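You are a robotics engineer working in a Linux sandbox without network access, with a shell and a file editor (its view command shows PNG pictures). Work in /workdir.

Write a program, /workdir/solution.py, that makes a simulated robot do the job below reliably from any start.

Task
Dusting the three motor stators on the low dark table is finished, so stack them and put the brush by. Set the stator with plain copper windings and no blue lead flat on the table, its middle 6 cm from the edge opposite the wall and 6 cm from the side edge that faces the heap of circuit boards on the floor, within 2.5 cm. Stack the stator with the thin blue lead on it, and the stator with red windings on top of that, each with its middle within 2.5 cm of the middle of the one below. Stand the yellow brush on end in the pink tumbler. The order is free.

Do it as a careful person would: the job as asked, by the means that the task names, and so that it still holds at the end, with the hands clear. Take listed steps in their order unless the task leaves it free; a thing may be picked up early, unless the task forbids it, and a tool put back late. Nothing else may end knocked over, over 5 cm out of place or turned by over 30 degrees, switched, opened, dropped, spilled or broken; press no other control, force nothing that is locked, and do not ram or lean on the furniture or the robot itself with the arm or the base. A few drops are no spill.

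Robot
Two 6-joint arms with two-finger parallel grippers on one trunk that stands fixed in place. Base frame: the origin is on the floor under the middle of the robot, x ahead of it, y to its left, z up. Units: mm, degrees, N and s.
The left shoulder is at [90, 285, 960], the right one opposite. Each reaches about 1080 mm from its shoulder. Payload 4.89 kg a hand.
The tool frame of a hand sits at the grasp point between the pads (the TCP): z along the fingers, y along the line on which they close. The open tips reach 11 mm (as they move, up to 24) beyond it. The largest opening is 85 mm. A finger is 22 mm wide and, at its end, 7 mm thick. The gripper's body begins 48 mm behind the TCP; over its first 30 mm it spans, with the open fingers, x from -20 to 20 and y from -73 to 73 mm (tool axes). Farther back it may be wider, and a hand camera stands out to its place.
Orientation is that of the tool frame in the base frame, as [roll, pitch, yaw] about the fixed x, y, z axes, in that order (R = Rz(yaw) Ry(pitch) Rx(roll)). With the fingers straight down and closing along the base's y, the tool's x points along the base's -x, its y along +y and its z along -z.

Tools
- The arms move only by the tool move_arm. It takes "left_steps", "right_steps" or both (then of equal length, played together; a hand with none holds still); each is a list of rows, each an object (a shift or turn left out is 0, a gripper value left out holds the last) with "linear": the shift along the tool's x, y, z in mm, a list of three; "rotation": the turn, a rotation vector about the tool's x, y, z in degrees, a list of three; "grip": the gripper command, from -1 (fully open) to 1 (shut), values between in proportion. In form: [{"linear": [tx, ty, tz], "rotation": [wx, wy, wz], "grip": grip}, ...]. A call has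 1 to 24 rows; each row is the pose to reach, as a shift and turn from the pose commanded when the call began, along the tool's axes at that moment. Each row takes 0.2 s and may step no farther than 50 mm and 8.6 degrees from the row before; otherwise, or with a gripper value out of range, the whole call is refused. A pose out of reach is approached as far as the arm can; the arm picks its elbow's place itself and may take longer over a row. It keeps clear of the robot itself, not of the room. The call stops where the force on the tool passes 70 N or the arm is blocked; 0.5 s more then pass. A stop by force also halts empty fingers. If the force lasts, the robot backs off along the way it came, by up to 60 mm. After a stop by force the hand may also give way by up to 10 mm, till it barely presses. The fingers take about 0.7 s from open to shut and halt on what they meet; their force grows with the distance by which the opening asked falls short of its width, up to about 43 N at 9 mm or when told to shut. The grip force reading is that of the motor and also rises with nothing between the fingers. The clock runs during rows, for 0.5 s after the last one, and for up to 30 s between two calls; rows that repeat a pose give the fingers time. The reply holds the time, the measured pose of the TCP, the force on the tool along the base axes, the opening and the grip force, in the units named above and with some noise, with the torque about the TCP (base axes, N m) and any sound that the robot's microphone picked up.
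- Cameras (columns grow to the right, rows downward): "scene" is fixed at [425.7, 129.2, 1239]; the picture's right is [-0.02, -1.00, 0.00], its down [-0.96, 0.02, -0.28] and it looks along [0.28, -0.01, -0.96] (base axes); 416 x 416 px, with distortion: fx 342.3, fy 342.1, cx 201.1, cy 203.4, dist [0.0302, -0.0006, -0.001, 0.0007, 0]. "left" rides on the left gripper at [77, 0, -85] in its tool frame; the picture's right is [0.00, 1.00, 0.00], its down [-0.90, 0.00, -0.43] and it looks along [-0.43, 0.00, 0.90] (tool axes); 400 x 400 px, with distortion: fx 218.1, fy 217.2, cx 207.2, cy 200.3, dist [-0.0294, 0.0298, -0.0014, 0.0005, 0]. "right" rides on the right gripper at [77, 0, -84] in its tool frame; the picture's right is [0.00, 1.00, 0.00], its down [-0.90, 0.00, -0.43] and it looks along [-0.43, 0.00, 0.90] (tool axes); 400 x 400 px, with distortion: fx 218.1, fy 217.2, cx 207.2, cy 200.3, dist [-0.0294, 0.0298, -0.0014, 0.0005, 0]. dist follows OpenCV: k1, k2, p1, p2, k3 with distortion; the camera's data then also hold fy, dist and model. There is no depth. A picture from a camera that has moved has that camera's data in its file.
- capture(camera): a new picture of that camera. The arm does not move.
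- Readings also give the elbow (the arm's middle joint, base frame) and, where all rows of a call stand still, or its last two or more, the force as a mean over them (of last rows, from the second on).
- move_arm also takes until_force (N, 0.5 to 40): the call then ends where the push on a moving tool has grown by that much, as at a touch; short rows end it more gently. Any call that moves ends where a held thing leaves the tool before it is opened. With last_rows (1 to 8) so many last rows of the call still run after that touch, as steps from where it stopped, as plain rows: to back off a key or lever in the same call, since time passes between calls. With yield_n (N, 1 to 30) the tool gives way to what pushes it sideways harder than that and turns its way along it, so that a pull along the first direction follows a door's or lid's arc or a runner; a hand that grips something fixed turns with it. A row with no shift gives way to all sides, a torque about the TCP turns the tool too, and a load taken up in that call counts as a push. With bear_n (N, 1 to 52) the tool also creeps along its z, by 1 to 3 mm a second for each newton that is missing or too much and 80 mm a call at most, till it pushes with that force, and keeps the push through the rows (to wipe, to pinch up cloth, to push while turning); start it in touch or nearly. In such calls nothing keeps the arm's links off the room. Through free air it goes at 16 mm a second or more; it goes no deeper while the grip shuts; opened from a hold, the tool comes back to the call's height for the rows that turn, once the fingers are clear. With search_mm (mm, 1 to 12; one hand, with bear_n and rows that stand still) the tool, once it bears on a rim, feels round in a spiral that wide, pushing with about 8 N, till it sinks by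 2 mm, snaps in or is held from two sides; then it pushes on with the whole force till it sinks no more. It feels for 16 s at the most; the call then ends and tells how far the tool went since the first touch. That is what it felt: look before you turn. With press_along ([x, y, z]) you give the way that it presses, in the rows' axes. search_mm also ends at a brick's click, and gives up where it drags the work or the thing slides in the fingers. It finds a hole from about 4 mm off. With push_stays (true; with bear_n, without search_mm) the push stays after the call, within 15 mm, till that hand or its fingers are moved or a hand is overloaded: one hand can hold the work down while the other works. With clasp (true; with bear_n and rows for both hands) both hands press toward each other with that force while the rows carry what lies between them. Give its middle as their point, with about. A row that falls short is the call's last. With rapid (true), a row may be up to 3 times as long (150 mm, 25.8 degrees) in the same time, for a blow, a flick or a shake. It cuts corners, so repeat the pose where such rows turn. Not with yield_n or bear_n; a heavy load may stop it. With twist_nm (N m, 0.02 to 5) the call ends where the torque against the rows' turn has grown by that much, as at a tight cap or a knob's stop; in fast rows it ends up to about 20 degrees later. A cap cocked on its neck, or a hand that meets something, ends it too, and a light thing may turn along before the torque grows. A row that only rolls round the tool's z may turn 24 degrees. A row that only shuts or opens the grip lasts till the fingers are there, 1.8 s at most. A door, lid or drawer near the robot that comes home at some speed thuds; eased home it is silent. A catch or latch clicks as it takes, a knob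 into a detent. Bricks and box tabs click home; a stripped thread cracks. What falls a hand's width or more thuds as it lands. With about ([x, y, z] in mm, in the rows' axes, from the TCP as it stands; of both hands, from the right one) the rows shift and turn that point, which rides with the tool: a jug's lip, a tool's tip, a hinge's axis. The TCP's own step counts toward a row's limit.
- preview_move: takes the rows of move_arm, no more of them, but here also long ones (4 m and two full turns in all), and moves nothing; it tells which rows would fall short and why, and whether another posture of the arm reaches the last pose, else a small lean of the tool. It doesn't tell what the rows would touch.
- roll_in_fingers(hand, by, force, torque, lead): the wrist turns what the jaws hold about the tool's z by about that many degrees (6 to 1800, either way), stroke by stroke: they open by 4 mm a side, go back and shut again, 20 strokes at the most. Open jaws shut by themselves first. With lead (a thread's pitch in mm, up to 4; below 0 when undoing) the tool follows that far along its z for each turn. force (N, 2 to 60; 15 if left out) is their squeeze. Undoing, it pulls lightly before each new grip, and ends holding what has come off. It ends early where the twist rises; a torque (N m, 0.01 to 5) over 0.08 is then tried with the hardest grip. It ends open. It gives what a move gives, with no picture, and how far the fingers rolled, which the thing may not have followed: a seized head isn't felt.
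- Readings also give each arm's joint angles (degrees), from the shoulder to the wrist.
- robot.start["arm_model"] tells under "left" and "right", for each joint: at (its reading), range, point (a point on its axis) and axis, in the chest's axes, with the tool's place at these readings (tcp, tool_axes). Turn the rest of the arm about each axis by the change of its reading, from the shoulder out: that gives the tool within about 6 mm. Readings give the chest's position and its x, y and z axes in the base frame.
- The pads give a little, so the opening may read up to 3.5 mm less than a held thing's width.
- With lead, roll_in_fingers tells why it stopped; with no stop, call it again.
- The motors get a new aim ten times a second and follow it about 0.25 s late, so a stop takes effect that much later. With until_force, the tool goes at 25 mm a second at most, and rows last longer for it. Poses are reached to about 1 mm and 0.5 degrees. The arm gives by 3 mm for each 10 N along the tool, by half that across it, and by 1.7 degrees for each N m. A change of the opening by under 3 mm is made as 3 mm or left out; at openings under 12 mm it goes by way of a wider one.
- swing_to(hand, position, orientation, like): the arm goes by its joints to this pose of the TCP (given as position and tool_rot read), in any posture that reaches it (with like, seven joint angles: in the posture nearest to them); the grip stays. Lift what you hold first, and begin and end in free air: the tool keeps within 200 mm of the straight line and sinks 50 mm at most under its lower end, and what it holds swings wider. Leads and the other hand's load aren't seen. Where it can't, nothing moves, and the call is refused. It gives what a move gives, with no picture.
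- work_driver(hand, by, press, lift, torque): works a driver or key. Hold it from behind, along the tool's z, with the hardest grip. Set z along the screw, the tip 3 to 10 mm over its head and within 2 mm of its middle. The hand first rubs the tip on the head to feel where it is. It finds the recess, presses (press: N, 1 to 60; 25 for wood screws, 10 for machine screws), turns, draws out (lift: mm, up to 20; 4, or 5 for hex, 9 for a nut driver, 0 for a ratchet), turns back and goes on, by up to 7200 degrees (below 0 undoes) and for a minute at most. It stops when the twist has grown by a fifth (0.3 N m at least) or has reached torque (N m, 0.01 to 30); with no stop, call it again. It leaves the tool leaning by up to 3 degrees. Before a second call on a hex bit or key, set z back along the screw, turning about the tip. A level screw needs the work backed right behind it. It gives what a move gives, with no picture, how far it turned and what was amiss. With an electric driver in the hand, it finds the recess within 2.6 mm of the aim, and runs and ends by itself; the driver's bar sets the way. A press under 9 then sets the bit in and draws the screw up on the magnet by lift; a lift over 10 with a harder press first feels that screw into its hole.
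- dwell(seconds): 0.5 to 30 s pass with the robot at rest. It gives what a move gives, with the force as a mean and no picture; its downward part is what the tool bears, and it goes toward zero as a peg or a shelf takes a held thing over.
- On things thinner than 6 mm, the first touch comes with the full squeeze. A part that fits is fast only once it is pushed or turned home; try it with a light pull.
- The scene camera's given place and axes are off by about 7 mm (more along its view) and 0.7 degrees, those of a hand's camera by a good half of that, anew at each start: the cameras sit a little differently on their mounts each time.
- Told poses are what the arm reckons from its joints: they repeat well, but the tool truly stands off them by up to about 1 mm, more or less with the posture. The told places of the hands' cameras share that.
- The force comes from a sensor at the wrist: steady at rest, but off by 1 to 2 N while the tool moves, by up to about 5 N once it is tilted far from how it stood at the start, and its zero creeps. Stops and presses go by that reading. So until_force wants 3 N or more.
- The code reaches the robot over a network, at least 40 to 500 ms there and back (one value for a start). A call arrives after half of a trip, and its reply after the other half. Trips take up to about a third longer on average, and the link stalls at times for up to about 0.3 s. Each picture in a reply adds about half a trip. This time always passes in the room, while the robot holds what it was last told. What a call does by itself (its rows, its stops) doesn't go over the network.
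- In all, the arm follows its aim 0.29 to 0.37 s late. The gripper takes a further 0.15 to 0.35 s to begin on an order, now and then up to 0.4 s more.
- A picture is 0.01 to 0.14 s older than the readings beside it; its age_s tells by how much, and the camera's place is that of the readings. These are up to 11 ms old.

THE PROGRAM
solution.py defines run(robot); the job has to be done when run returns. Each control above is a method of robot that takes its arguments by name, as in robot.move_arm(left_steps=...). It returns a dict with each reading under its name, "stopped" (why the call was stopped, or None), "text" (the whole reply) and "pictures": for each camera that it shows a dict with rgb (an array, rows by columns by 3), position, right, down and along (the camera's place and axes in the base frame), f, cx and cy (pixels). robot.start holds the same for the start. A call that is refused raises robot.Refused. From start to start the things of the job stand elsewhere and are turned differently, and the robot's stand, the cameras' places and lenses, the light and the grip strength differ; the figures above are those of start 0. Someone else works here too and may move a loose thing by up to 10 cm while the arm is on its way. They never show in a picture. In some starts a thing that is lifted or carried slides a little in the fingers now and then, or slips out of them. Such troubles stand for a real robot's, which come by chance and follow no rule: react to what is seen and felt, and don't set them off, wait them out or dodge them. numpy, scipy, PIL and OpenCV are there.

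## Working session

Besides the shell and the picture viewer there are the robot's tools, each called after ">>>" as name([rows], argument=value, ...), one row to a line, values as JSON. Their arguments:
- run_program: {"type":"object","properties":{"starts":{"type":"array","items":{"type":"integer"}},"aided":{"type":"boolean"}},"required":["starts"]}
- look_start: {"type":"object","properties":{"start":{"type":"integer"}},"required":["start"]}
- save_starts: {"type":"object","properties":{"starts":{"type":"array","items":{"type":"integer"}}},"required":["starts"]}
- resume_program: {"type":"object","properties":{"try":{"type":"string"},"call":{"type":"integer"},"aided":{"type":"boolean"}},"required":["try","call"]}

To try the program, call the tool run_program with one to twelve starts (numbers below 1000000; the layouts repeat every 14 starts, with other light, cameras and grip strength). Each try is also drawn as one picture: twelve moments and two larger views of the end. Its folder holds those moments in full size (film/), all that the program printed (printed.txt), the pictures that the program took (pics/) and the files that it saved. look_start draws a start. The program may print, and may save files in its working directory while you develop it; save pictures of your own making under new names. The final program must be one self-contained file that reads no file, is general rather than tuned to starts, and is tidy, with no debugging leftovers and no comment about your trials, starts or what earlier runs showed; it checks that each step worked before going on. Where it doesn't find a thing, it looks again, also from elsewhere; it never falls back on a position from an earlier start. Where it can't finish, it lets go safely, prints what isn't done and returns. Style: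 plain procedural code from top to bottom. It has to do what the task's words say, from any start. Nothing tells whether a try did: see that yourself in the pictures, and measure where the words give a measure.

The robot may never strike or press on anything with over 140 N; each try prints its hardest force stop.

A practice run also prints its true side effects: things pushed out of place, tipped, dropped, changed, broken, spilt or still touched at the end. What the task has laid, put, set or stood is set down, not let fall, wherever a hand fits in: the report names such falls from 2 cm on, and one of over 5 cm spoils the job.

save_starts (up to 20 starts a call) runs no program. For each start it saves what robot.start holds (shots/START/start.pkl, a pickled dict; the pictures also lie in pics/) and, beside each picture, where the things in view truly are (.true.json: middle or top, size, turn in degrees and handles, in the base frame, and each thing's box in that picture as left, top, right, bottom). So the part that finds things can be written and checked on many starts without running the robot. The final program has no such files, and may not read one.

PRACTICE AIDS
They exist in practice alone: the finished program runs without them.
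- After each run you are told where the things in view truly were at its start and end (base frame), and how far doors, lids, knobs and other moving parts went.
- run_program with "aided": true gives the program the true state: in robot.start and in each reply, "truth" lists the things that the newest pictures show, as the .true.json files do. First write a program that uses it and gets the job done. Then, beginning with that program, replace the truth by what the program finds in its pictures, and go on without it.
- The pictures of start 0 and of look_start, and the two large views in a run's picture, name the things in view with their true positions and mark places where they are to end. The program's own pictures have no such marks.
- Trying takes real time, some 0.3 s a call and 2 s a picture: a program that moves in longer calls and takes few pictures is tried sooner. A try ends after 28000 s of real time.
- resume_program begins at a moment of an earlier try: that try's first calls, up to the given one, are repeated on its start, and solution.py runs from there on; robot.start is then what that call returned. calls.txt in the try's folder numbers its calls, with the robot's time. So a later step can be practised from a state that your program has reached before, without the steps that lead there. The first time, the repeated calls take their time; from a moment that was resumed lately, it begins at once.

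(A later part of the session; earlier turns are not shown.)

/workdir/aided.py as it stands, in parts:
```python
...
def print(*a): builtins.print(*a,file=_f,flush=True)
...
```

```bash
cd /workdir && sed -n 450,900p solution.py
```

```text
    return [place_camera(pic, np.insert(x, 2, depth)) for pic in pics]


def mount_misses(x, depth, pics, pairs, tolerance):
    """What speaks against a mount: the rays that miss each other, and its distance from the told one."""
    cameras = mounted(pics, x, depth)
    misses = [np.tanh(ray_misses(cameras[i], a, cameras[j], b) / tolerance) for i, a, j, b in pairs]
    return np.concatenate(misses + [x / (8, 8, 1, 1, 1)])


def calibrate(pics, table):
    """How a hand's camera sits on its mount, and the table as that camera then sees it.

    Rays to shared features have to meet, and the table's outline has to come out at its size.
    """
    pairs, x, depth = shared_features(pics), np.zeros(5), 0.0
    coarse_to_fine = ((5.0, range(-16, 17, 4), (-3, -1.5, 0, 1.5, 3)),
                      (2.0, range(-4, 5, 2), (-0.7, 0, 0.7)),
                      (0.8, (-1, 0, 1), (-0.3, 0, 0.3)))
    for tolerance, shifts, turns in coarse_to_fine:
        x = least_squares(mount_misses, x, args=(depth, pics, pairs, tolerance)).x
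        yaws = table["yaw"] + np.array(turns)
        fits = [fit_table(mounted(pics, x, depth + shift), table["centre"], yaws, 50, 2) for shift in shifts]
        best = np.argmax([fit["score"] for fit in fits])
        table, depth = fits[best], depth + shifts[best]
    return np.insert(x, 2, depth), table


def heap_side(pics, table):
    """1 if the green circuit boards lie on the floor to the table's left, -1 if to its right, 0 if none are seen."""
    green = {}
    for side in (1, -1):
        floor = at_height(table["centre"] + side * 550 * heading(table["yaw"] + 90), 20)
        green[side] = blend(pics, "green", plane_grid(floor, table["yaw"], 330, 10))[0].mean()
    return max(green, key=green.get) if abs(green[1] - green[-1]) > 0.005 else 0


def clutter_map(pics, table):
    """The points of the table, on a grid of 2 mm, that look unlike the bare top in every picture."""
    grid = plane_grid(table["centre"] + 10 * UP, table["yaw"], TABLE_SIDE / 2, 2)
    unlike = np.min([np.maximum(sample(pic, "unlike", grid), 1 - sample(pic, "seen", grid)) for pic in pics], 0)
    return grid[cv2.morphologyEx(unlike, cv2.MORPH_OPEN, np.ones((2, 2), np.uint8)) > 0.5]


# ---------------------------------------------------------------- finding the stators

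def climb(score, start, step):
    """The nearby maximum of a score, and its value."""
    options = {"initial_simplex": np.vstack([start, start + step * np.eye(len(start))]), "xatol": 0.2, "fatol": 1e-3}
    result = minimize(lambda x: -score(x), start, method="Nelder-Mead", options=options)
    return result.x, -result.fun


def ring_kernel(inner, outer, cell, half):
    """A filter that takes the mean between two radii."""
    radius = np.linalg.norm(plane_grid(np.zeros(3), 0, half, cell), axis=2)
    ring = np.float32((radius >= inner) & (radius <= outer))
    return ring / ring.sum()


def ring_score(pics, centre, radius):
    """How well a level ring of windings with this outer radius fits the pictures."""
    return (mean_at(pics, "copper", circles(centre, radius - np.arange(1, 9, 2)))
            - mean_at(pics, "copper", circles(centre, radius + np.arange(1, 9, 2)), 0.5))


def find_rings(pics, centre, half, heights):
    """Centres of the rings of windings that the pictures agree on, the clearest first."""
    inside, outside = ring_kernel(16, 26, 3, 42), ring_kernel(33, 42, 3, 42)
    needed, scores = min(len(pics), 2), []
    for z in heights:
        copper, count = blend(pics, "copper", plane_grid(at_height(centre, z), 0, half + 42, 3))
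        agreed = copper ** 2 * ramp(count, needed - 1, needed)
        scores.append((cv2.filter2D(agreed, -1, inside) - cv2.filter2D(copper, -1, outside))[14:-14, 14:-14])
    scores, grid, rings = np.array(scores), plane_grid(centre, 0, half, 3), []
    while scores.max() > 0.3 and len(rings) < 8:
        k, i, j = np.unravel_index(scores.argmax(), scores.shape)
        rings.append(at_height(grid[i, j], heights[k]))
        scores[:, apart(grid, grid[i, j]) < 45] = 0
    return rings


def mismatch(ring, kind):
    """How unlike a stator of this kind a ring is: by its size, its hue and the blue lead beside it."""
    size = (ring["radius"] - STATORS[kind]["radius"]) / 1.5
    hue = (ring["redness"] - STATORS[kind]["redness"]) / 0.04
    return size ** 2 + hue ** 2 - (3 * ramp(ring["blueness"], 0.0005, 0.003) if kind == "blue" else 0)


def find_stators(pics, table):
    """The stators whose upper windings are in sight, by kind. A stator's foot is the height of its underside."""
    rings = []
    for guess in find_rings(pics, table["centre"], TABLE_SIDE / 2, TABLE_HEIGHT + np.arange(26, 150, 6)):
        x, score = climb(lambda x: ring_score(pics, x[:3], x[3]), np.append(guess, 28.0), 3.0)
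        centre, radius = x[:3], x[3]
        if score > 0.4 and 23 < radius < 35 and all(apart(centre, ring["centre"]) > 40 for ring in rings):
            band, round_about = circles(centre, (17, 20, 23)), circles(centre + 3 * UP, np.arange(30, 56, 3), 90)
            rings.append({"centre": centre, "radius": radius, "score": score,
                          "redness": mean_at(pics, "red", band) - mean_at(pics, "amber", band),
                          "blueness": blend(pics, "blue", round_about)[0].mean()})
    rings = sorted(rings, key=lambda ring: -ring["score"])[:len(STATORS)]
    kinds = min(itertools.permutations(STATORS, len(rings)), key=lambda kinds: sum(map(mismatch, rings, kinds)))
    return {kind: dict(ring, kind=kind, foot=max(ring["centre"][2] - STATORS[kind]["ring"], TABLE_HEIGHT))
            for ring, kind in zip(rings, kinds)}


def follow_ring(pic, kind, expected, half):
    """The ring of a stator near where it is expected, at the expected height; None if none is there."""
    z, radius = expected[2], STATORS[kind]["radius"]
    guesses = find_rings([pic], expected, half, [z])
    if not guesses:
        return None
    x, score = climb(lambda x: ring_score([pic], at_height(x, z), radius), guesses[0][:2], 3.0)
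    return at_height(x, z) if score > 0.4 else None


def slide_ring(pic, kind, start, shifts):
    """Which of the shifts from start puts a held stator's ring where the picture shows it, and how well it fits."""
    scores = [ring_score([pic], start + shift, STATORS[kind]["radius"]) for shift in shifts]
    return shifts[np.argmax(scores)], max(scores)


def fit_core(pics, centre, reach):
    """The yaw of the core's flats and how sure it is, from the four dark bolt holes that lie reach from its middle."""
    cell = 0.75
    grid, holes, count = plane_grid(centre, 0, 64 * cell, cell), 0, 0.01
    for pic in pics:
        light, seen = blur(sample(pic, "light", grid), 1.7), shrink(sample(pic, "seen", grid), 9)
        around = [np.roll(light, np.rint(4.6 * heading(a)[:2]).astype(int), (0, 1)) for a in range(0, 360, 45)]
        spot = np.minimum.reduce([around[k] + around[k + 4] for k in range(4)]) / 2 - light
        bare = 1 - blur(sample(pic, "copper", grid), 1.5)
        holes, count = holes + seen * bare * np.tanh(np.maximum(spot, 0) * 6), count + seen
    holes, fits = np.sqrt(blur(holes / count, 1.0) + 0.01), {}
    for yaw in range(0, 90, 2):
        corners = np.rint(64 + reach / cell * heading(yaw + 45 + np.arange(4) * 90)[:, :2]).astype(int)
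        fits[yaw] = np.mean([holes[i - 7:i + 8, j - 7:j + 8] for i, j in corners], 0).max()
    best = max(fits, key=fits.get)
    return best, fits[best] - max(fit for yaw, fit in fits.items() if abs((yaw - best + 45) % 90 - 45) > 16)


# ---------------------------------------------------------------- finding the tumbler and the brush

def find_tumbler(pics, centre, half):
    """The middle of the tumbler's rim at the height of centre, and its score: a round edge about a pink inside."""
    cell, margin = 2, 21
    grid = plane_grid(centre, 0, half + margin * cell, cell)
    edges, pink, count = 0, 0, 0.3
    for pic in pics:
        seen, slope = shrink(sample(pic, "seen", grid) * (1 - sample(pic, "brush", grid)), 3), 0
        for layer, weight in (("light", 1), ("red", 9), ("amber", 9)):
            gx, gy = np.gradient(blur(sample(pic, layer, grid), 1 / cell), cell)
            slope = slope + weight * (gx + 1j * gy) ** 2
        edges = edges + seen * slope / (np.abs(slope) + 0.02 ** 2)
        pink, count = pink + seen * sample(pic, "pink", grid), count + seen
    offsets = plane_grid(np.zeros(3), 0, margin * cell, cell)
    rim = ring_kernel(TUMBLER_RADIUS - 3.5, TUMBLER_RADIUS + 1.5, cell, margin * cell)
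    rim = rim * np.exp(2j * np.arctan2(offsets[..., 1], offsets[..., 0]))
    inside = ring_kernel(0, TUMBLER_RADIUS - 5, cell, margin * cell)
    roundness = sum(cv2.filter2D(part(edges / count), -1, part(rim)) for part in (np.real, np.imag))
    pinkness = ramp(cv2.filter2D(pink, -1, inside) / cv2.filter2D(count, -1, inside), 0.1, 0.4)
    score = (roundness * pinkness)[margin:-margin, margin:-margin]
    i, j = np.unravel_index(score.argmax(), score.shape)
    return grid[i + margin, j + margin], score[i, j]


def brush_line(x):
    """The tail and the long axis of a brush that lies with its middle at x[:3], the yaw x[3] and the rise x[4]."""
    along = heading(x[3]) * np.cos(np.radians(x[4])) + UP * np.sin(np.radians(x[4]))
    return x[:3] - along * BRUSH_LENGTH / 2, along


def brush_strips(x, lies, stations, shares, extras):
    """Lines of points along a lying brush, each off its axis by a share of its half width and an extra distance."""
    tail, along = brush_line(x)
    across = np.outer(shares, np.interp(stations, *BRUSH_OUTLINES[lies])) + np.reshape(extras, (-1, 1))
    return tail + stations[:, None] * along + across[..., None] * heading(x[3] + 90)


def brush_score(pics, x, lies):
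    """How well the outline of a lying brush, and the ends of its yellow part, fit the pictures."""
    whole, middle = np.arange(18.0, BRUSH_LENGTH, 3), (-0.7, 0, 0.7)
    inside = mean_at(pics, "brush", brush_strips(x, lies, whole, (-1, 0, 1), (1.5, 0, -1.5)))
    beside = mean_at(pics, "brush", brush_strips(x, lies, whole, (-1, -1, 1, 1), (-5, -2, 2, 5)))
    beyond = mean_at(pics, "brush", brush_strips(x, lies, BRUSH_LENGTH + np.arange(2.0, 9, 3), middle, 0))
    yellow = mean_at(pics, "yellow", brush_strips(x, lies, np.r_[17:32, 113:128], middle, 0))
    not_yellow = mean_at(pics, "yellow", brush_strips(x, lies, np.r_[1:16, 129:144], middle, 0))
    return (2 * (inside - 0.9 * beside - 0.1 * beyond) + (yellow - not_yellow)) / 3


def find_lying_brush(pics, table):
    """The best fit of the brush to the yellow patches on the table, on other things or across the tumbler."""
    fits = [{"score": 0.0}]
    for height in (7, 35, TUMBLER_HEIGHT + 5):
        grid = plane_grid(table["centre"] + height * UP, table["yaw"], TABLE_SIDE / 2 + 100, 2)
        yellow, count = blend(pics, "yellow", grid)
        _, labels, stats, _ = cv2.connectedComponentsWithStats(np.uint8((yellow > 0.55) & (count > 1.5)))
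        areas = stats[:, cv2.CC_STAT_AREA]
        for label in [k for k in np.argsort(-areas)[1:3] if areas[k] > 100]:
            middle = grid[labels == label].mean(0)
            yaw = bearing(np.linalg.svd(grid[labels == label] - middle, full_matrices=False)[2][0])
            for way, lies in itertools.product((yaw, yaw + 180), BRUSH_OUTLINES):
                x, score = climb(lambda x: brush_score(pics, x, lies), np.append(middle, (way, 0)), 5.0)
                x[2] -= BRUSH_THICKNESS / 2  # what is seen is its upper face
                if lies == "flat" and x[2] < TABLE_HEIGHT + 9 and abs(x[4]) < 5:
                    x[2], x[4] = TABLE_HEIGHT + 5, 0
                fits.append({"x": x, "lies": lies, "score": score})
    return max(fits, key=lambda fit: fit["score"])


def find_standing_brush(pics, rim):
    """The top of the line out of the tumbler's mouth that looks most like the brush's handle, and its score."""
    places = plane_grid(np.zeros(3), 0, 30, 3).reshape(-1, 3)
    places = places[np.linalg.norm(places, axis=1) <= 30]
    lines = rim + np.array([np.vstack([places * (1 + spread * rise) for spread in (0, 0.008, 0.016)]) + rise * UP
                            for rise in range(6, 40, 4)])
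    shown, count = blend(pics, "brush", lines)
    scores = (shown ** 2 * ramp(count, 1, 2)).mean(0)
    return lines[-1, scores >= 0.9 * scores.max()].mean(0), scores.max()


def held_line(held):
    """The held brush's tail and long axis in the tool frame.

    held is where it is gripped, from the tail; how far that is beyond the TCP; and its angle from the tool's z.
    """
    along = rot("y", held[2]) @ UP
    return held[1] * UP - held[0] * along, along


def held_misses(held, expected, outline, eye, seen, edge):
    """What speaks against a way of holding the brush: the angles at which its marks are seen, and the expected way."""
    (tail, along), stations = held_line(held), (16, 130, BRUSH_LENGTH)
    marks = tail + np.outer(stations, along) + np.outer(np.interp(stations, *outline), np.cross((0, 1, 0), along)) - eye
    angles = np.minimum(np.degrees(np.arctan2(marks[:, 0], marks[:, 2])), edge)
    return np.append((angles - seen) / (0.7, 0.5, 0.8), (held - expected) / (6, 2.5, 20))


def fit_held_brush(pic, expected, gap):
    """How the brush sits in the fingers, from both ends of its yellow part and its tip; None if that is unclear."""
    p, R = pic["tool"]
    eye, angles, ends = (pic["at"] - p) @ R, np.arange(-65, 20, 0.2), {}
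    fan = [(eye[0], y, eye[2]) + 110 * heading(angles)[:, [1, 2, 0]] for y in np.linspace(-4.5, 4.5, 7)]
    fan = p + np.array(fan) @ R.T
    for layer in ("brush", "yellow"):
        total = np.cumsum(np.percentile(sample(pic, layer, fan), 65, axis=0) - 0.4)
        first, last = divmod(np.triu(total - total[:, None]).argmax(), len(total))
        ends[layer] = angles[first], angles[last]
    seen = ends["brush"][0], ends["yellow"][1], ends["brush"][1]
    picture_edge = angles[project(pic, fan[3])[:, 1] >= 0].max()
    side_view = BRUSH_OUTLINES["flat" if gap < BRUSH_WIDTH else "on edge"]
    fit = least_squares(held_misses, expected, args=(expected, side_view, eye, seen, picture_edge))
    return fit.x if fit.cost < 12 else None


def goes_into_tumbler(pic, rim):
    """Whether the held brush is seen in the tumbler's mouth and ends at its near lip, instead of passing in front."""
    p, R = pic["tool"]
    middle = at_height(rim + ((p - rim) @ R[:, 1]) * R[:, 1], rim[2])
    toward_camera = heading(bearing(R[:, 1]) - 90) * np.sign(np.cross(R[:, 1], UP) @ (pic["at"] - rim))
    mouth, beyond = (sample(pic, "brush", middle + np.outer(TUMBLER_RADIUS + spots, toward_camera)[None]).mean()
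                     for spots in (np.arange(-30, -5), np.arange(5, 15)))
    return mouth > 0.3 > beyond

# ---------------------------------------------------------------- looking round

def viewpoint(job, hand, eye, target, yaw):
    """A pose that shows the target clear of the fingers, from the eye or as near it as the arm and the wall allow."""
    points, back = hand_points(FULL_GAP), unit(at_height(shoulder(hand), eye[2]) - eye)
    for pull in range(0, 600, 10):
        place = eye + pull * back
        R = turn_by(swing(-UP, unit(target - place))) @ downward(yaw, -12)
        pose = place - R @ CAMERA_ON_TOOL, R
        if slack(hand, pose) > 20 and clearance(job, pose, points, []) > 25:
            break
    return pose


def survey(job, hand, centre, skew=0.0):
    """Pictures of the table from all round and, to tell how the camera sits, two from side by side."""
    take_turn(job, hand)
    ahead = facing(hand, centre)
    around = [(yaw, -115 * heading(yaw) + 410 * UP) for yaw in ahead + skew + np.array([-125, -45, 45, 125])]
    abreast = [(ahead, side * 130 * heading(ahead + 90) - 60 * heading(ahead) + 320 * UP) for side in (1, -1)]
    views = around[:2] + abreast + around[2:]
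    if posture(hand, pose_of(job, hand))[2] < 0:
        views.reverse()
    pics = []
    for yaw, eye in views:
        target = at_height(centre + 0.45 * eye, centre[2])
        travel(job, hand, viewpoint(job, hand, centre + eye, target, yaw), FULL_GAP)
        pics.append(capture(job, hand))
    return pics


def locate_table(job):
    """Find the table roughly within the arms' reach: in the first pictures, or else in those of both hands."""
    middle_of_reach, yaws = np.array([700.0, 0.0, TABLE_HEIGHT]), range(-20, 21, 4)
    pics = [prepare(job, camera, raw) for camera, raw in job["robot"].start["pictures"].items()]
    job["table"] = fit_table(pics, middle_of_reach, yaws, 400, 5)
    if job["table"]["score"] <= 0.75:
        over = job["table"]["centre"] + 100 * UP
        pics = survey(job, "right", over) + survey(job, "left", over)
        job["table"] = fit_table(pics, middle_of_reach, yaws, 400, 5)


def set_up_camera(job, hand):
    """Measure a hand camera's mount and colour cast, and the table. Returns its pictures, or None without a table."""
    for skew in (0, 20, -20):
        pics = survey(job, hand, job["table"]["centre"], skew)
        mount, table = calibrate(pics, job["table"])
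        if table["score"] > 0.85:
            job["table"], job["mount"][hand], job["colour"][hand] = table, mount, table_colour(pics, table)
            return [add_colours(place_camera(pic, mount), job["colour"][hand]) for pic in pics]
    return None


def find_goal(job, pics):
    """Where the stack goes: in the table's corner away from the wall and toward the heap. None without a heap."""
    table, side = job["table"], heap_side(pics, job["table"])
    for hand in SIDE:
        side = side or heap_side(survey(job, hand, table["centre"] + 100 * UP, 20), table)
    corner = side * heading(table["yaw"] + 90) - heading(table["yaw"])
    return table["centre"] + (TABLE_SIDE / 2 - FROM_EDGES) * corner if side else None


def read_scene(job, pics):
    """What the pictures of a survey show; None stands for a thing that they don't."""
    table = job["table"]
    rim, rim_score = find_tumbler(pics, table["centre"] + TUMBLER_HEIGHT * UP, TABLE_SIDE / 2)
    standing, standing_score = find_standing_brush(pics, rim)
    lying = find_lying_brush(pics, table)
    return {"stators": find_stators(pics, table),
            "clutter": clutter_map(pics, table),
            "rim": rim if rim_score > 0.35 else None,
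            "standing brush": standing if rim_score > 0.35 and standing_score > 0.7 else None,
            "lying brush": lying if lying["score"] > 0.55 else None}


def inspect_stator(job, stator):
    """Look at a stator from close by for its exact place, the yaw of its flats and its lead. None if it has gone."""
    size, centre, pics = STATORS[stator["kind"]], stator["centre"], []
    hand = "left" if slack("left", (centre + 160 * UP, downward(facing("left", centre)))) > -20 else "right"
    take_turn(job, hand)
    for turn in (60, -60, 0):
        side = facing(hand, centre) + turn
        travel(job, hand, viewpoint(job, hand, centre - 50 * heading(side) + 220 * UP, centre, side))
        pics.append(capture(job, hand))
        if len(pics) < 2:
            continue
        centre, score = climb(lambda x: ring_score(pics, x, size["radius"]), stator["centre"], 3.0)
        if score < 0.45:
            return None
        foot = centre[2] - size["ring"]
        foot = foot if foot > TABLE_HEIGHT + 9 else TABLE_HEIGHT
        yaw, sureness = fit_core(pics, at_height(centre, foot + size["core"]), size["bolts"])
        if sureness > 0.1:
            break
    round_about = circles(centre + 6 * UP, np.arange(30, 58, 2), 120)
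    lead = round_about[(blend(pics, "blue", round_about)[0] > 0.3) & (stator["kind"] == "blue")]
    return dict(stator, centre=at_height(centre, foot + size["ring"]), foot=foot, yaw=yaw, lead=lead)


# ---------------------------------------------------------------- planning

def obstacles(scene, but=()):
    """The tall things as upright cylinders (x, y, radius, top), without the stators at the places given."""
    things = []
    for kind, stator in scene["stators"].items():
        if all(apart(stator["centre"], place) > 30 for place in but):
            things.append((*stator["centre"][:2], STATOR_CORNER, stator["foot"] + STATORS[kind]["top"]))
    if scene["rim"] is not None:
        things.append((*scene["rim"][:2], TUMBLER_RADIUS, scene["rim"][2]))
    if scene["standing brush"] is not None:
        things.append((*scene["standing brush"][:2], 20, TABLE_HEIGHT + BRUSH_LENGTH))
    return things


def highest(things):
    return max([top for *_, top in things], default=TABLE_HEIGHT)


def nearest(things, place):
    """The level distance from a place to the nearest of the things."""
    return min([apart(place, thing) - thing[2] for thing in things], default=TABLE_SIDE)


def cheapest_first(plans):
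    return sorted(plans, key=lambda plan: plan["cost"])


def stretch_cost(hand, pose):
    return 400 * ramp(slack(hand, pose), 20, -20) ** 2


def strain(job, hand, pose, points, things):
    """A pose's cost: 0 with room and reach to spare, 100 where either runs out, BLOCKED with a thing in the way."""
    room = clearance(job, pose, points, things)
    return 200 * ramp(room, 14, -14) + stretch_cost(hand, pose) + (BLOCKED if room < -8 else 0)


def times_failed(job, pose):
    return sum(np.linalg.norm(p - pose[0]) < 8 and abs(R[:, 1] @ pose[1][:, 1]) > 0.9 for p, R in job["failed grasps"])


def under_fingers(points, pose, inner, gap):
    """How many of the points lie where the fingers come down, from inner outward on both sides."""
    local = np.abs((points - pose[0]) @ rot("z", bearing(pose[1][:, 1])))
    return np.sum((local[:, 1] < 15) & (local[:, 0] > inner) & (local[:, 0] < gap / 2 + 14))


def stator_grasps(job, scene, stator):
    """Ways to take a stator by two flats of its core, with their costs."""
    width, foot = STATORS[stator["kind"]]["width"], at_height(stator["centre"], stator["foot"])
    things, grasps = obstacles(scene, [foot]), []
    clutter = scene["clutter"] if stator["foot"] < TABLE_HEIGHT + 20 else np.zeros((0, 3))
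    for spare in (22, 14):
        gap = width + spare
        points = hand_points(gap)
        for quarter, lean, offset in itertools.product(range(4), (0, -12, -24), (0, -9, 9)):
            yaw = stator["yaw"] + 90 * quarter
            pose = foot + STATOR_GRIP * UP + offset * heading(yaw), downward(yaw, lean)
            cost = (0.5 * abs(lean) + 2 * abs(offset) + 2 * (22 - spare) + 50 * times_failed(job, pose)
                    + 130 * ramp(under_fingers(stator["lead"], pose, width / 2, gap), 0, 4)
                    + 1.5 * under_fingers(clutter, pose, width / 2 + 6, gap))
            for hand in SIDE:
                grasps.append({"hand": hand, "pose": pose, "gap": gap, "points": points,
                               "cost": cost + strain(job, hand, pose, points, things) + 5 * (hand == "right")})
    return cheapest_first(grasps)


def stator_placings(job, grasp, foot, target, things):
    """Ways to set a gripped stator down at the target. On a stack it stops aside first, to show the one below."""
    (p, R), hand, plans = grasp["pose"], grasp["hand"], []
    for turn in range(-180, 180, 15):
        down, aside = (target + rot("z", turn) @ (p - foot), rot("z", turn) @ R), np.zeros(3)
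        cost = grasp["cost"] + 0.08 * abs(turn) + strain(job, hand, down, grasp["points"], things)
        if target[2] > TABLE_HEIGHT + 20:
            aside = 86 * heading(bearing(down[1][:, 1]) - 90)
            cost += (60 * ramp(from_edges(job, target + aside), 120, 0)
                     + 20 * ramp(nearest(things, target + aside), 60, 30)
                     + stretch_cost(hand, (down[0] + aside, down[1])))
        plans.append(dict(grasp, cost=cost, down=down, aside=aside))
    return plans


def plan_transfer(job, scene, stator, target):
    """The best grasp, and the lowest clear way, for setting a stator's underside down at the target; or None."""
    foot = at_height(stator["centre"], stator["foot"])
    things, plans = obstacles(scene, [foot, target]), []
    for grasp in stator_grasps(job, scene, stator)[:40]:
        plans += stator_placings(job, grasp, foot, target, things)
```

```bash
cd /workdir && sed -n 900,1332p solution.py
```

```text
        plans += stator_placings(job, grasp, foot, target, things)
    for plan in cheapest_first(plans)[:30]:
        hand, (p, R), (q, Q) = plan["hand"], plan["pose"], plan["down"]
        load = np.vstack([plan["points"], (circles(foot, [STATOR_CORNER], 16)[0] - p) @ R])
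        for height in max(foot[2] + 18, TABLE_HEIGHT + 45) + np.arange(0, 150, 10):
            lifted, beside = (p + (height - foot[2]) * UP, R), (q + plan["aside"] + (height - target[2]) * UP, Q)
            if all(clearance(job, pose, load, things) > 6 for pose in route(hand, lifted, [beside], 15, 15)):
                break
        ways = [(p + 150 * UP, R), (p, R), lifted, beside, (q - 6 * UP, Q)]
        if plan["cost"] < BLOCKED and in_reach(job, hand, ways):
            return dict(plan, lifted=lifted, beside=beside)
    return None


def free_spot(job, scene, stator):
    """A bare place near a stator where it is out of the way."""
    clutter, centre = scene["clutter"], stator["centre"]
    clutter = clutter[(apart(clutter, centre) > 48) & (from_edges(job, clutter) > 15)]
    vacated = [centre] if stator["foot"] < TABLE_HEIGHT + 20 else []
    things = obstacles(scene, vacated) + [(*job["goal"][:2], STATOR_CORNER + 10, TABLE_HEIGHT)]
    spots, costs = plane_grid(job["table"]["centre"], job["table"]["yaw"], TABLE_SIDE / 2 - 50, 10).reshape(-1, 3), []
    for spot in spots:
        room = nearest(things, spot)
        costs.append(3 * np.sum(apart(clutter, spot) < 50) + 4 * max(75 - room, 0) + 20 * max(55 - room, 0)
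                     + max(70 - from_edges(job, spot), 0) + 0.1 * apart(spot, centre))
    return spots[np.argmin(costs)]


def brush_pose(held, tip, azimuth, tilt):
    """The pose that holds the brush with its bristles' end at tip, tilted from upright toward the azimuth."""
    tail, along = held_line(held)
    R = downward(azimuth, held[2] - tilt)
    return tip - R @ (tail + BRUSH_LENGTH * along), R


def plan_insertion(job, scene, hand, held, rim):
    """The best way to stand the held brush in the tumbler: two poses to look from, one over it and one down in it."""
    points, things = hand_points(BRUSH_GAP), obstacles(dict(scene, rim=None))
    top, plans = highest(obstacles(scene)) + 25, []
    for turn, tilt in itertools.product(range(-45, 46, 15), (8, 14, 2, -6, -14)):
        azimuth = facing(hand, rim) + turn
        floor = at_height(rim, TABLE_HEIGHT + 4) - 0.8 * tilt * heading(azimuth)
        looks = [at_height(rim, top) - 120 * heading(azimuth + side) for side in (33, -33)]
        poses = [brush_pose(held, tip, azimuth, tilt) for tip in looks + [at_height(floor, top), floor]]
        cost = (max(strain(job, hand, pose, points, things) for pose in poses)
                + 0.2 * abs(turn) + abs(tilt - 8) - 0.1 * min(slack(hand, poses[3]), 60))
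        plans.append({"cost": cost, "looks": poses[:2], "over": poses[2], "down": poses[3],
                      "azimuth": azimuth, "tilt": tilt})
    return cheapest_first(plans)[0]


def brush_grasps(job, scene):
    """Ways to take the brush by its handle where the table lets that come well into the fingers, with their costs."""
    x, things, grasps = scene["lying brush"]["x"], obstacles(scene), []
    tail, along = brush_line(x)
    points, shut = hand_points(BRUSH_GAP), np.vstack(gripper_parts(BRUSH_WIDTH + 3))
    for lean in range(30, 70, 5):
        R = downward(x[3], lean + x[4], 180)
        for depth in range(7, 15):
            pose = tail + BRUSH_GRIP * along - depth * R[:, 2], R
            corners = pose[0] + shut @ R.T
            if not np.any((corners[:, 2] < TABLE_HEIGHT + 1) & (from_edges(job, corners) > -6)):
                break
        else:
            continue
        held = np.array([BRUSH_GRIP, depth, 90.0 - lean])
        for hand in SIDE:
            plan = plan_insertion(job, scene, hand, held, scene["rim"])
            cost = (strain(job, hand, pose, points, things) + 0.7 * abs(lean - 38) + 3 * depth
                    + 5 * (hand == "right") + 30 * times_failed(job, pose))
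            grasps.append(dict(plan, hand=hand, pose=pose, held=held, brush=x, cost=plan["cost"] + cost))
    return cheapest_first(grasps)


def ways_inward(job, scene, x):
    """Ways for a lying brush's tip, aside and then ahead, that bring the handle in over bare table; the best first."""
    (tail, along), axes, ways = brush_line(x), rot("z", x[3]), []
    u, v, _ = ((scene["clutter"][from_edges(job, scene["clutter"]) > 15] - tail) @ axes).T
    other_things = (u > 0) & ((u > BRUSH_LENGTH + 6) | (abs(v) > 21))
    for aside, ahead in itertools.product(range(-60, 61, 15), range(0, 91, 15)):
        shifts = np.array([(0, 0, 22), (0, aside, 22), (ahead, aside, 22)]) @ axes.T
        swept = (((u < BRUSH_LENGTH) & (abs(v - aside / 2) < abs(aside / 2) + 15))
                 | ((u < BRUSH_LENGTH + ahead + 10) & (abs(v - aside) < 25)))
        overhang = max(10 - from_edges(job, tail + shifts[-1]), 0)
        ways.append({"cost": 20 * np.sum(swept & other_things) + overhang + 0.1 * (abs(aside) + ahead),
                     "places": list(tail + BRUSH_LENGTH * along + shifts)})
    return [way["places"] for way in cheapest_first(ways)]


def raising_course(plan, places, top):
    """Stations (tip, azimuth, tilt) that take the brush through the places as it lies, and stand it up at the last.

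    It is raised about its tip, so where that is just over the table it cannot swing down in the fingers.
    """
    azimuth, tilt, spot = plan["brush"][3] + 180, 90 + plan["brush"][4], places[-1]
    roll = posture(plan["hand"], plan["pose"])[2] - posture(plan["hand"], plan["over"])[2]
    turn = roll + (plan["azimuth"] - azimuth - roll + 180) % 360 - 180
    rise = (0, 70), (0.05, 50), (0.25, 35), (0.5, 25), (0.75, 15), (1, plan["tilt"])
    return ([(place, azimuth, tilt) for place in places]
            + [(spot, azimuth + share * turn, tilt) for share, tilt in rise]
            + [(at_height(spot, max(top, spot[2])), plan["azimuth"], plan["tilt"])])


def plan_brush(job, scene):
    """The best grasp on the brush and a course that stands it up, low down or else over everything; or None."""
    things = obstacles(scene)
    top = highest(things) + 25
    for plan in brush_grasps(job, scene):
        hand, (p, R), (tail, along) = plan["hand"], plan["pose"], held_line(plan["held"])
        brush = [tail + length * along + (0, y, 0) for length in range(0, 161, 16) for y in (-15, 15)]
        load, ways = np.vstack([hand_points(BRUSH_WIDTH), brush]), ways_inward(job, scene, plan["brush"])
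        lifted = ways[0][0]
        aloft = [lifted, at_height(lifted, max(top, lifted[2])), at_height(job["table"]["centre"], top)]
        for places in ways[:12] + [aloft]:
            course = raising_course(plan, places, top)
            poses = [brush_pose(plan["held"], *station) for station in course]
            if max(strain(job, hand, pose, load, things) for pose in poses[1:]) < 70:
                break
        whole = [(p + 100 * UP, R), (p, R), *poses, plan["over"], plan["down"]]
        if plan["cost"] < 300 and in_reach(job, hand, whole):
            return dict(plan, course=course, width=BRUSH_WIDTH, gap=BRUSH_GAP)
    return None


def edge_spot(job, scene):
    """The barest place for the brush's middle at which its handle lies out over the table's near edge."""
    table, things = job["table"], obstacles(scene)
    spots = [table["centre"] + rot("z", table["yaw"]) @ (20 - TABLE_SIDE / 2, aside, 5) for aside in range(-60, 61, 10)]
    return min(spots, key=lambda spot: np.sum(apart(scene["clutter"], spot + 45 * heading(table["yaw"])) < 45)
               + 5 * max(90 - nearest(things, spot), 0))


def pinch_pose(x, from_tail, lean, roll):
    """The pose that has a lying brush between the fingertips, with these just clear of what it lies on."""
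    (tail, along), R = brush_line(x), downward(x[3], x[4] + lean, roll)
    return tail + from_tail * along - (20.5 + 0.2 * abs(lean)) * R[:, 2], R


def plan_shift_to_edge(job, scene):
    """The best grasp from above on a brush that is not at the near edge, and a way that lays it there; or None."""
    x, lies, yaw = scene["lying brush"]["x"], scene["lying brush"]["lies"], job["table"]["yaw"]
    if from_edges(job, brush_line(x)[0]) < -45 and heading(x[3]) @ heading(yaw) > 0.85:
        return None
    at_edge, things, plans = np.append(edge_spot(job, scene), (yaw, 0)), obstacles(scene), []
    for hand, from_tail, lean, roll in itertools.product(SIDE, (28, 45, 62, 100, 118), (0, -20, 20), (0, 180)):
        width = 2 * np.interp(from_tail + np.array([-11, 0, 11]), *BRUSH_OUTLINES[lies]).max()
        pose, down = pinch_pose(x, from_tail, lean, roll), pinch_pose(at_edge, from_tail, lean, roll)
        way = [(at_height(p, highest(things) + 50), R) for p, R in (pose, down)] + [(down[0] + 15 * UP, down[1])]
        gap = width + 12
        cost = (max(strain(job, hand, end, hand_points(gap), things) for end in (pose, down))
                + 0.3 * abs(from_tail - 85) + abs(lean) + 50 * times_failed(job, pose)
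                + 1.5 * under_fingers(scene["clutter"], pose, width / 2 + 5, gap - 4))
        plans.append(dict(cost=cost, hand=hand, brush=x, width=width, gap=gap, pose=pose, way=way, down=down))
    for plan in cheapest_first(plans)[:30]:
        if plan["cost"] < 160 and in_reach(job, plan["hand"], [plan["pose"], *plan["way"], plan["down"]]):
            return plan
    return None

# ---------------------------------------------------------------- handling the stators

def grasp_stator(job, stator, plan):
    """Grip a stator that is still where it was seen. Returns its ring's place in the tool frame, or None."""
    hand, (p, R) = plan["hand"], plan["pose"]
    kind, centre, size = stator["kind"], stator["centre"], STATORS[stator["kind"]]
    if travel(job, hand, (p + (size["top"] + 5) * UP, R), plan["gap"]):
        return None
    seen = follow_ring(capture(job, hand), kind, centre, 18)
    if seen is None or apart(seen, centre) > 10 or abs((seen - centre) @ R[:, 1]) > 5:
        return None
    if not move(job, hand, (p, R), step=5, until_force=6):
        set_gap(job, hand, size["width"] - 14)
        along_pads = np.outer(range(-14, 15), np.cross(UP, R[:, 1]))
        shift, fit = slide_ring(capture(job, hand), kind, centre, along_pads)
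        if holds(job, hand, size["width"]) and fit > 0.3:
            return R.T @ (centre + shift - p)
    job["failed grasps"].append(plan["pose"])
    let_go(job, hand, plan["gap"])
    return None


def sag_in_fingers(pic, kind, gripped):
    """How far the held stator has slid down since it was gripped."""
    p, R = pic["tool"]
    shift, fit = slide_ring(pic, kind, p + R @ gripped, np.outer(range(31), -UP))
    return -shift[2] if fit > 0.3 else 0.0


def carry_stator(job, kind, plan, gripped, target, below):
    """Bring the held stator over the target, or back if the one below has gone.

    Returns the pose that sets it down, or None if it is lost or the arm is stopped.
    """
    hand, width, (p, R) = plan["hand"], STATORS[kind]["width"], plan["down"]
    if not carry(job, hand, width, [plan["lifted"]]):
        return None
    sag = sag_in_fingers(capture(job, hand), kind, gripped)
    ways = [plan["lifted"], plan["beside"]] if sag > 3 else [plan["beside"]]
    if below and plan["beside"][0][2] < p[2] + 22:
        ways.append((at_height(plan["beside"][0], p[2] + 22), R))
    if not carry(job, hand, width, ways, sag):
        return None
    pic = capture(job, hand)
    sag = sag_in_fingers(pic, kind, gripped)
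    if below:
        expected = target + (STATORS[below]["ring"] - STATORS[below]["seat"]) * UP
        seen = follow_ring(pic, below, expected, 24)
        if seen is None:
            back = carry(job, hand, width, [plan["beside"], plan["lifted"]], sag)
            return (plan["pose"][0] + sag * UP, plan["pose"][1]) if back else None
        p = p + seen - expected
    here = pose_of(job, hand)[0]
    height = max(here[2], p[2] + sag + 18)
    places = [here, p] if height > here[2] + 3 else [p]
    if not carry(job, hand, width, [(at_height(place, height), R) for place in places]):
        return None
    return p + sag * UP, R


def transfer(job, scene, kind, target, below=None):
    """Move a stator so that its underside rests at the target. What came of it is for the next survey to tell."""
    stator = inspect_stator(job, scene["stators"][kind])
    plan = plan_transfer(job, scene, stator, target) if stator else None
    gripped = grasp_stator(job, stator, plan) if plan else None
    if gripped is None:
        return
    hand = plan["hand"]
    down = carry_stator(job, kind, plan, gripped, target, below)
    if down and height_of(job, hand) > down[0][2] + 24:
        move(job, hand, (down[0] + 18 * UP, down[1]), step=5, until_force=5)
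    if holds(job, hand, STATORS[kind]["width"]):
        lower(job, hand, down[0][2] if down else 0, TABLE_HEIGHT + STATOR_GRIP - 8, 5)
    let_go(job, hand, plan["gap"])


# ---------------------------------------------------------------- handling the brush

def grasp_brush(job, plan, lies):
    """Grip a brush that is still where it was seen. Returns whether it is in the fingers.

    If a finger lands on something beside the brush, the fingers come down once more, barely open.
    """
    hand, (p, R), x = plan["hand"], plan["pose"], plan["brush"]
    if travel(job, hand, (p + 45 * UP, R), plan["gap"]):
        return False
    pic = capture(job, hand)
    shift, score = climb(lambda d: brush_score([pic], x + (d[0], d[1], 0, d[2], 0), lies), np.zeros(3), 3.0)
    if score < 0.45 or np.abs(shift).max() > 9:
        return False
    seen = x[:3] + at_height(shift, 0) + rot("z", shift[2]) @ (p - x[:3])
    p = p + ((seen - p) @ R[:, 1]) * R[:, 1]
    if move(job, hand, (p, R), step=4, until_force=4) and height_of(job, hand) > p[2] + 3:
        move(job, hand, (at_height(p, height_of(job, hand) + 5), R), gap=plan["width"] + 6)
        move(job, hand, (p, R), step=2, until_force=4)
    if height_of(job, hand) < p[2] + 4:
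        set_gap(job, hand, 0)
        if holds(job, hand, plan["width"]):
            return True
    job["failed grasps"].append(plan["pose"])
    let_go(job, hand, plan["gap"])
    return False


def lower_brush(job, hand, plan, rim):
    """Bring the brush over the tumbler and down to its floor. If it doesn't get there, lift it and return False."""
    p, R = plan["down"]
    lowest = rim[2] + 2 - (np.vstack(gripper_parts(BRUSH_WIDTH)) @ R[2]).min()
    if not carry(job, hand, BRUSH_WIDTH, [plan["over"]]):
        return False
    move(job, hand, (at_height(p, max(p[2] + 14, lowest)), R), step=5, until_force=3)
    lower(job, hand, p[2], max(p[2] - 12, lowest), 3)
    if height_of(job, hand) < p[2] + 45 and goes_into_tumbler(capture(job, hand), rim):
        return True
    move(job, hand, plan["over"], step=20)
    return False


def insert_brush(job, scene, hand, held):
    """Check where the tumbler stands and how the brush sits in the fingers, then stand it on the tumbler's floor.

    Returns whether that worked, and how the brush was last seen to sit.
    """
    rim = scene["rim"]
    for attempt in range(6):
        plan = plan_insertion(job, scene, hand, held, rim)
        if plan["cost"] > 200 or not carry(job, hand, BRUSH_WIDTH, [plan["looks"][attempt % 2]]):
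            break
        pic = capture(job, hand)
        fitted = fit_held_brush(pic, held, gap_of(job, hand))
        held = held if fitted is None else fitted
        seen, score = find_tumbler([pic], rim, 130)
        if score > 0.25 and apart(seen, rim) > 10:
            rim = seen
        elif score > 0.25 and fitted is not None:
            plan = plan_insertion(job, scene, hand, held, rim)
            if plan["cost"] < 200 and lower_brush(job, hand, plan, rim):
                return True, held
    return False, held


def lay_brush_back(job, plan, way_back, held):
    """Lay the brush down where it was taken, making up for how far it has slid and turned in the fingers."""
    hand, (tail, along) = plan["hand"], brush_line(plan["brush"])
    stations = way_back + [(tail + BRUSH_LENGTH * along, *plan["course"][0][1:])]
    poses = [brush_pose(held, *station) for station in stations]
    if not in_reach(job, hand, poses):
        poses = [brush_pose(plan["held"], *station) for station in stations]
    if carry(job, hand, BRUSH_WIDTH, poses[:-1]):
        lower(job, hand, poses[-1][0][2], poses[-1][0][2], 3)


def stand_brush(job, scene, plan):
    """Stand the brush in the tumbler, or lay it back."""
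    if not grasp_brush(job, plan, scene["lying brush"]["lies"]):
        return
    hand, held, way_back, stands = plan["hand"], plan["held"], [], False
    for station in plan["course"]:
        if not carry(job, hand, BRUSH_WIDTH, [brush_pose(held, *station)]):
            break
        way_back.insert(0, station)
    else:
        stands, held = insert_brush(job, scene, hand, held)
    if stands:
        set_gap(job, hand, BRUSH_GAP)
        p, R = pose_of(job, hand)
        move(job, hand, (p - 80 * R[:, 2], R), step=20)
        return
    if holds(job, hand, BRUSH_WIDTH):
        lay_brush_back(job, plan, way_back, held)
    let_go(job, hand, BRUSH_GAP)


def shift_to_edge(job, scene, plan):
    """Lay the brush where its handle can be gripped well."""
    if not grasp_brush(job, plan, scene["lying brush"]["lies"]):
        return
    hand, height = plan["hand"], plan["down"][0][2]
    carry(job, hand, plan["width"], plan["way"])
    if holds(job, hand, plan["width"]):
        lower(job, hand, height, height - 1, 3)
    let_go(job, hand, plan["gap"])


def brush_next(job, scene):
    """Make the next move with the brush, for the next survey to judge. False if there is none to make."""
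    if scene["lying brush"] is None or scene["rim"] is None:
        return False
    for find_plan, carry_out in ((plan_brush, stand_brush), (plan_shift_to_edge, shift_to_edge)):
        plan = find_plan(job, scene)
        if plan:
            carry_out(job, scene, plan)
            return True
    return False


# ---------------------------------------------------------------- the job

def stack_height(kinds):
    return TABLE_HEIGHT + sum(STATORS[kind]["seat"] for kind in kinds)


def stack_so_far(job, scene):
    """The stators that stand as they should, from the bottom up. Those under the top one are known by its height."""
    kinds, stators = list(STATORS), scene["stators"]
    for level, kind in enumerate(kinds):
        under = kinds[:level]
        if (kind in stators and not any(other in stators for other in under)
                and abs(stators[kind]["foot"] - stack_height(under)) < 12
                and apart(stators[kind]["centre"], job["goal"]) < 12 + 3 * level):
            return under + [kind]
    return []


def stack_next(job, scene, stack):
    """Make the next move toward the stack. False if the stator that it takes is not in sight."""
    stators, kind = scene["stators"], list(STATORS)[len(stack)]
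    if stack and kind in stators:
        transfer(job, scene, kind, at_height(stators[stack[-1]]["centre"], stack_height(stack)), stack[-1])
        return True
    for other, stator in stators.items():
        on_another = stator["foot"] > TABLE_HEIGHT + 28
        near_goal = not stack and other != kind and apart(stator["centre"], job["goal"]) < 95
        if other not in stack and (on_another or near_goal):
            transfer(job, scene, other, free_spot(job, scene, stator))
            return True
    if kind in stators:
        transfer(job, scene, kind, job["goal"])
    return kind in stators


def do_job(job):
    """Look, make the next move, look again; after a miss, from elsewhere. Keeps job["undone"] up to date."""
    locate_table(job)
    right_pics = set_up_camera(job, "right")
    pics = set_up_camera(job, "left") if right_pics else None
    job["goal"] = find_goal(job, right_pics + pics) if pics else None
    if job["goal"] is None:
        job["undone"].append("the table, or the heap of circuit boards beside it, was not found")
        return
    misses, brush_tries = 0, 0
    for moves in range(MOST_MOVES + 1):
        scene = read_scene(job, pics)
        stack = stack_so_far(job, scene)
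        job["undone"] = [f"the {kind} stator is not in its place in the stack" for kind in STATORS if kind not in stack]
        if scene["standing brush"] is None:
            job["undone"].append("the brush does not stand in the tumbler")
        if not job["undone"] or moves == MOST_MOVES or misses > 3:
            return
        brush_due = scene["standing brush"] is None and brush_tries < 8
        if brush_due and brush_next(job, scene):
            misses, brush_tries = 0, brush_tries + 1
        elif brush_due and not misses and not stack:
            misses += 1
        elif len(stack) < len(STATORS) and stack_next(job, scene, stack):
            misses = 0
        else:
            misses += 1
        pics = survey(job, "right" if misses % 2 else "left", job["table"]["centre"], (0, 0, 20, -20, 10)[misses])


def run(robot):
    job = {"robot": robot, "reading": robot.start, "mount": {}, "colour": {}, "failed grasps": [],
           "undone": ["the stators are not stacked", "the brush does not stand in the tumbler"]}
    try:
        do_job(job)
    except Exception as error:
        job["undone"].append(f"the job was broken off ({error!r})")
    for hand in SIDE:
        if job["reading"][hand + "_finger_force"] > 15:
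            lower(job, hand, 0, TABLE_HEIGHT + 15, 4)
            let_go(job, hand, min(gap_of(job, hand) + 24, FULL_GAP))
        park(job, hand)
    for line in job["undone"]:
        print("Not done:", line)
```

```bash
cd /workdir && python3 - <<'E'
import re,ast
s=open('solution.py').read()
t=re.sub(r'(?<!\n)\n\n(# -{20,})',r'\n\n\n\1',s)
assert ast.dump(ast.parse(s))==ast.dump(ast.parse(t))
open('solution.py','w').write(t)
print(len(s),len(t))
E
cp solution.py final_v36.py; ls runs/036_start321; cat summ.py; head -5 runs/036_start321/calls.txt; for d in runs/035_start* runs/036_start*; do echo $d $(wc -l < $d/calls.txt); done
```

```text
65178 65180
calls.txt
film
film.png
log.pkl
notes.txt
pics
printed.txt
solution.py
import sys,re,glob,pickle,numpy as np
num=lambda s:[float(v) for v in re.findall(r'-?\d+\.?\d*',s)]
M={}
def rec(k,v): M.setdefault(k,[]).append(v)
for d in sorted(glob.glob(sys.argv[1]),key=lambda s:int(s.split('start')[1])):
    ev=[]
    for l in open(d+'/notes.txt'):
        w=l.split()[0] if l.strip() else ''; v=num(l)
        if w=='scene':
            rec('rim',v[3]); rec('stand' if v[4]>0.5 else 'notstand',v[4])
            if v[4]<0.5 and 'None' not in l[:70]: rec('lying',v[10])
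            for k,s in re.findall(r'\((red|blue|copper) ([^)]*)\)',l):
                s=num(s); rec(k+' radius',s[3]); rec(k+' score',s[4]); rec(k+' redness',s[5]); rec(k+' blueness',s[6])
        elif w in('hover','around','below'):
            if 'None' in l: ev.append(w+' None')
            else: rec(w,np.hypot(v[0],v[1]))
        elif w=='inspect': rec('inspect score',v[3]); rec('inspect margin',v[-1]); rec('inspect z '+l.split()[1],v[2])
        elif w=='slide':
            rec('slide fit',v[-1])
            if np.hypot(v[3],v[5])>6: ev.append('slide %.0f,%.0f'%(v[3],v[5]))
        elif w=='held': rec('held cost',v[3]); ev.append('held %.0f/%.0f'%(v[0],v[2]))
        elif w=='look': rec('look off',np.hypot(v[0],v[1])); rec('look score',v[3])
        elif w=='hidden': rec('handle',v[0]); rec('head',v[1])
        elif l.startswith('brush hover'): rec('bh shift',max(map(abs,v[:3]))); rec('bh score',v[3])
        elif w=='plan':
            rec('plan cost',v[0])
        elif w=='down':
            if 'None' in l: ev.append('down None')
            else: rec('down dz',v[5]-v[2])
    log=pickle.load(open(d+'/log.pkl','rb'))
    ev+=['%d:%s'%(i,r['stopped'].split('): ')[-1][:28]) for i,(n,k,r) in enumerate(log) if r.get('stopped') and 'as much as' not in r['stopped']]
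    print(d[5:],len(log),'; '.join(ev),open(d+'/printed.txt').read().strip())
print('; '.join('%s %.2f..%.2f'%(k,min(v),max(v)) for k,v in sorted(M.items())))
1 1.8 s move_arm
2 6.8 s move_arm
3 6.9 s capture
4 10.1 s move_arm
5 10.3 s capture
runs/035_start300 181
runs/035_start301 179
runs/035_start302 204
runs/035_start303 177
runs/035_start304 180
runs/035_start305 205
runs/035_start306 179
runs/035_start307 206
runs/035_start308 210
runs/035_start309 180
runs/035_start310 179
runs/035_start311 242
runs/036_start312 179
runs/036_start313 202
runs/036_start314 208
runs/036_start315 179
runs/036_start316 178
runs/036_start317 203
runs/036_start318 204
runs/036_start319 244
runs/036_start320 236
runs/036_start321 244
runs/036_start322 178
runs/036_start323 238
```

```bash
cd /workdir && cat src/z_hook.py; cat slips.py | head -40
```

```text
# ---- development recorder
import pickle as _pickle, types as _types
_inner_run = run


def run(robot):
    log = [("start", {}, robot.start)]

    def wrap(name):
        def call(**kw):
            try:
                out = getattr(robot, name)(**kw)
            except robot.Refused as e:
                log.append((name, kw, {"refused": str(e)}))
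                raise
            log.append((name, kw, out))
            return out
        return call
    proxy = _types.SimpleNamespace(start=robot.start, Refused=robot.Refused,
                                   **{n: wrap(n) for n in ("move_arm", "capture", "preview_move", "dwell", "swing_to")})
    try:
        _inner_run(proxy)
    finally:
        _pickle.dump(log, open("log.pkl", "wb"))
        open("notes.txt", "w").write("\n".join(_NOTES) + "\n")


_NOTES = []


def _fmt(x):
    if isinstance(x, (float, np.floating)): return "%.2f" % x if abs(x) < 10 else "%.1f" % x
    if isinstance(x, np.ndarray): return "[" + " ".join("%.1f" % v for v in x.ravel()) + "]"
    if isinstance(x, (list, tuple)): return "(" + " ".join(map(_fmt, x)) + ")"
    return str(x)[:60]


def note(*a):
    _NOTES.append(" ".join(map(_fmt, a)))
import pickle,glob,re,sys
for d in sorted(glob.glob(sys.argv[1])):
    try:
        log=pickle.load(open(d+'/log.pkl','rb'))
        if log[0][0]!='start': continue
    except Exception: continue
    prev=None
    for i,(n,kw,r) in enumerate(log):
        if n=='move_arm':
            if r.get('stopped') and 'left the tool' in r['stopped']:
                h=list(kw)[0].split('_')[0]
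                print(d,i,r['stopped'][:18],len(kw[h+'_steps']),prev[h+'_position'],prev[h+'_finger_gap'],'->',r[h+'_position'],r[h+'_finger_gap'])
            prev=r
```

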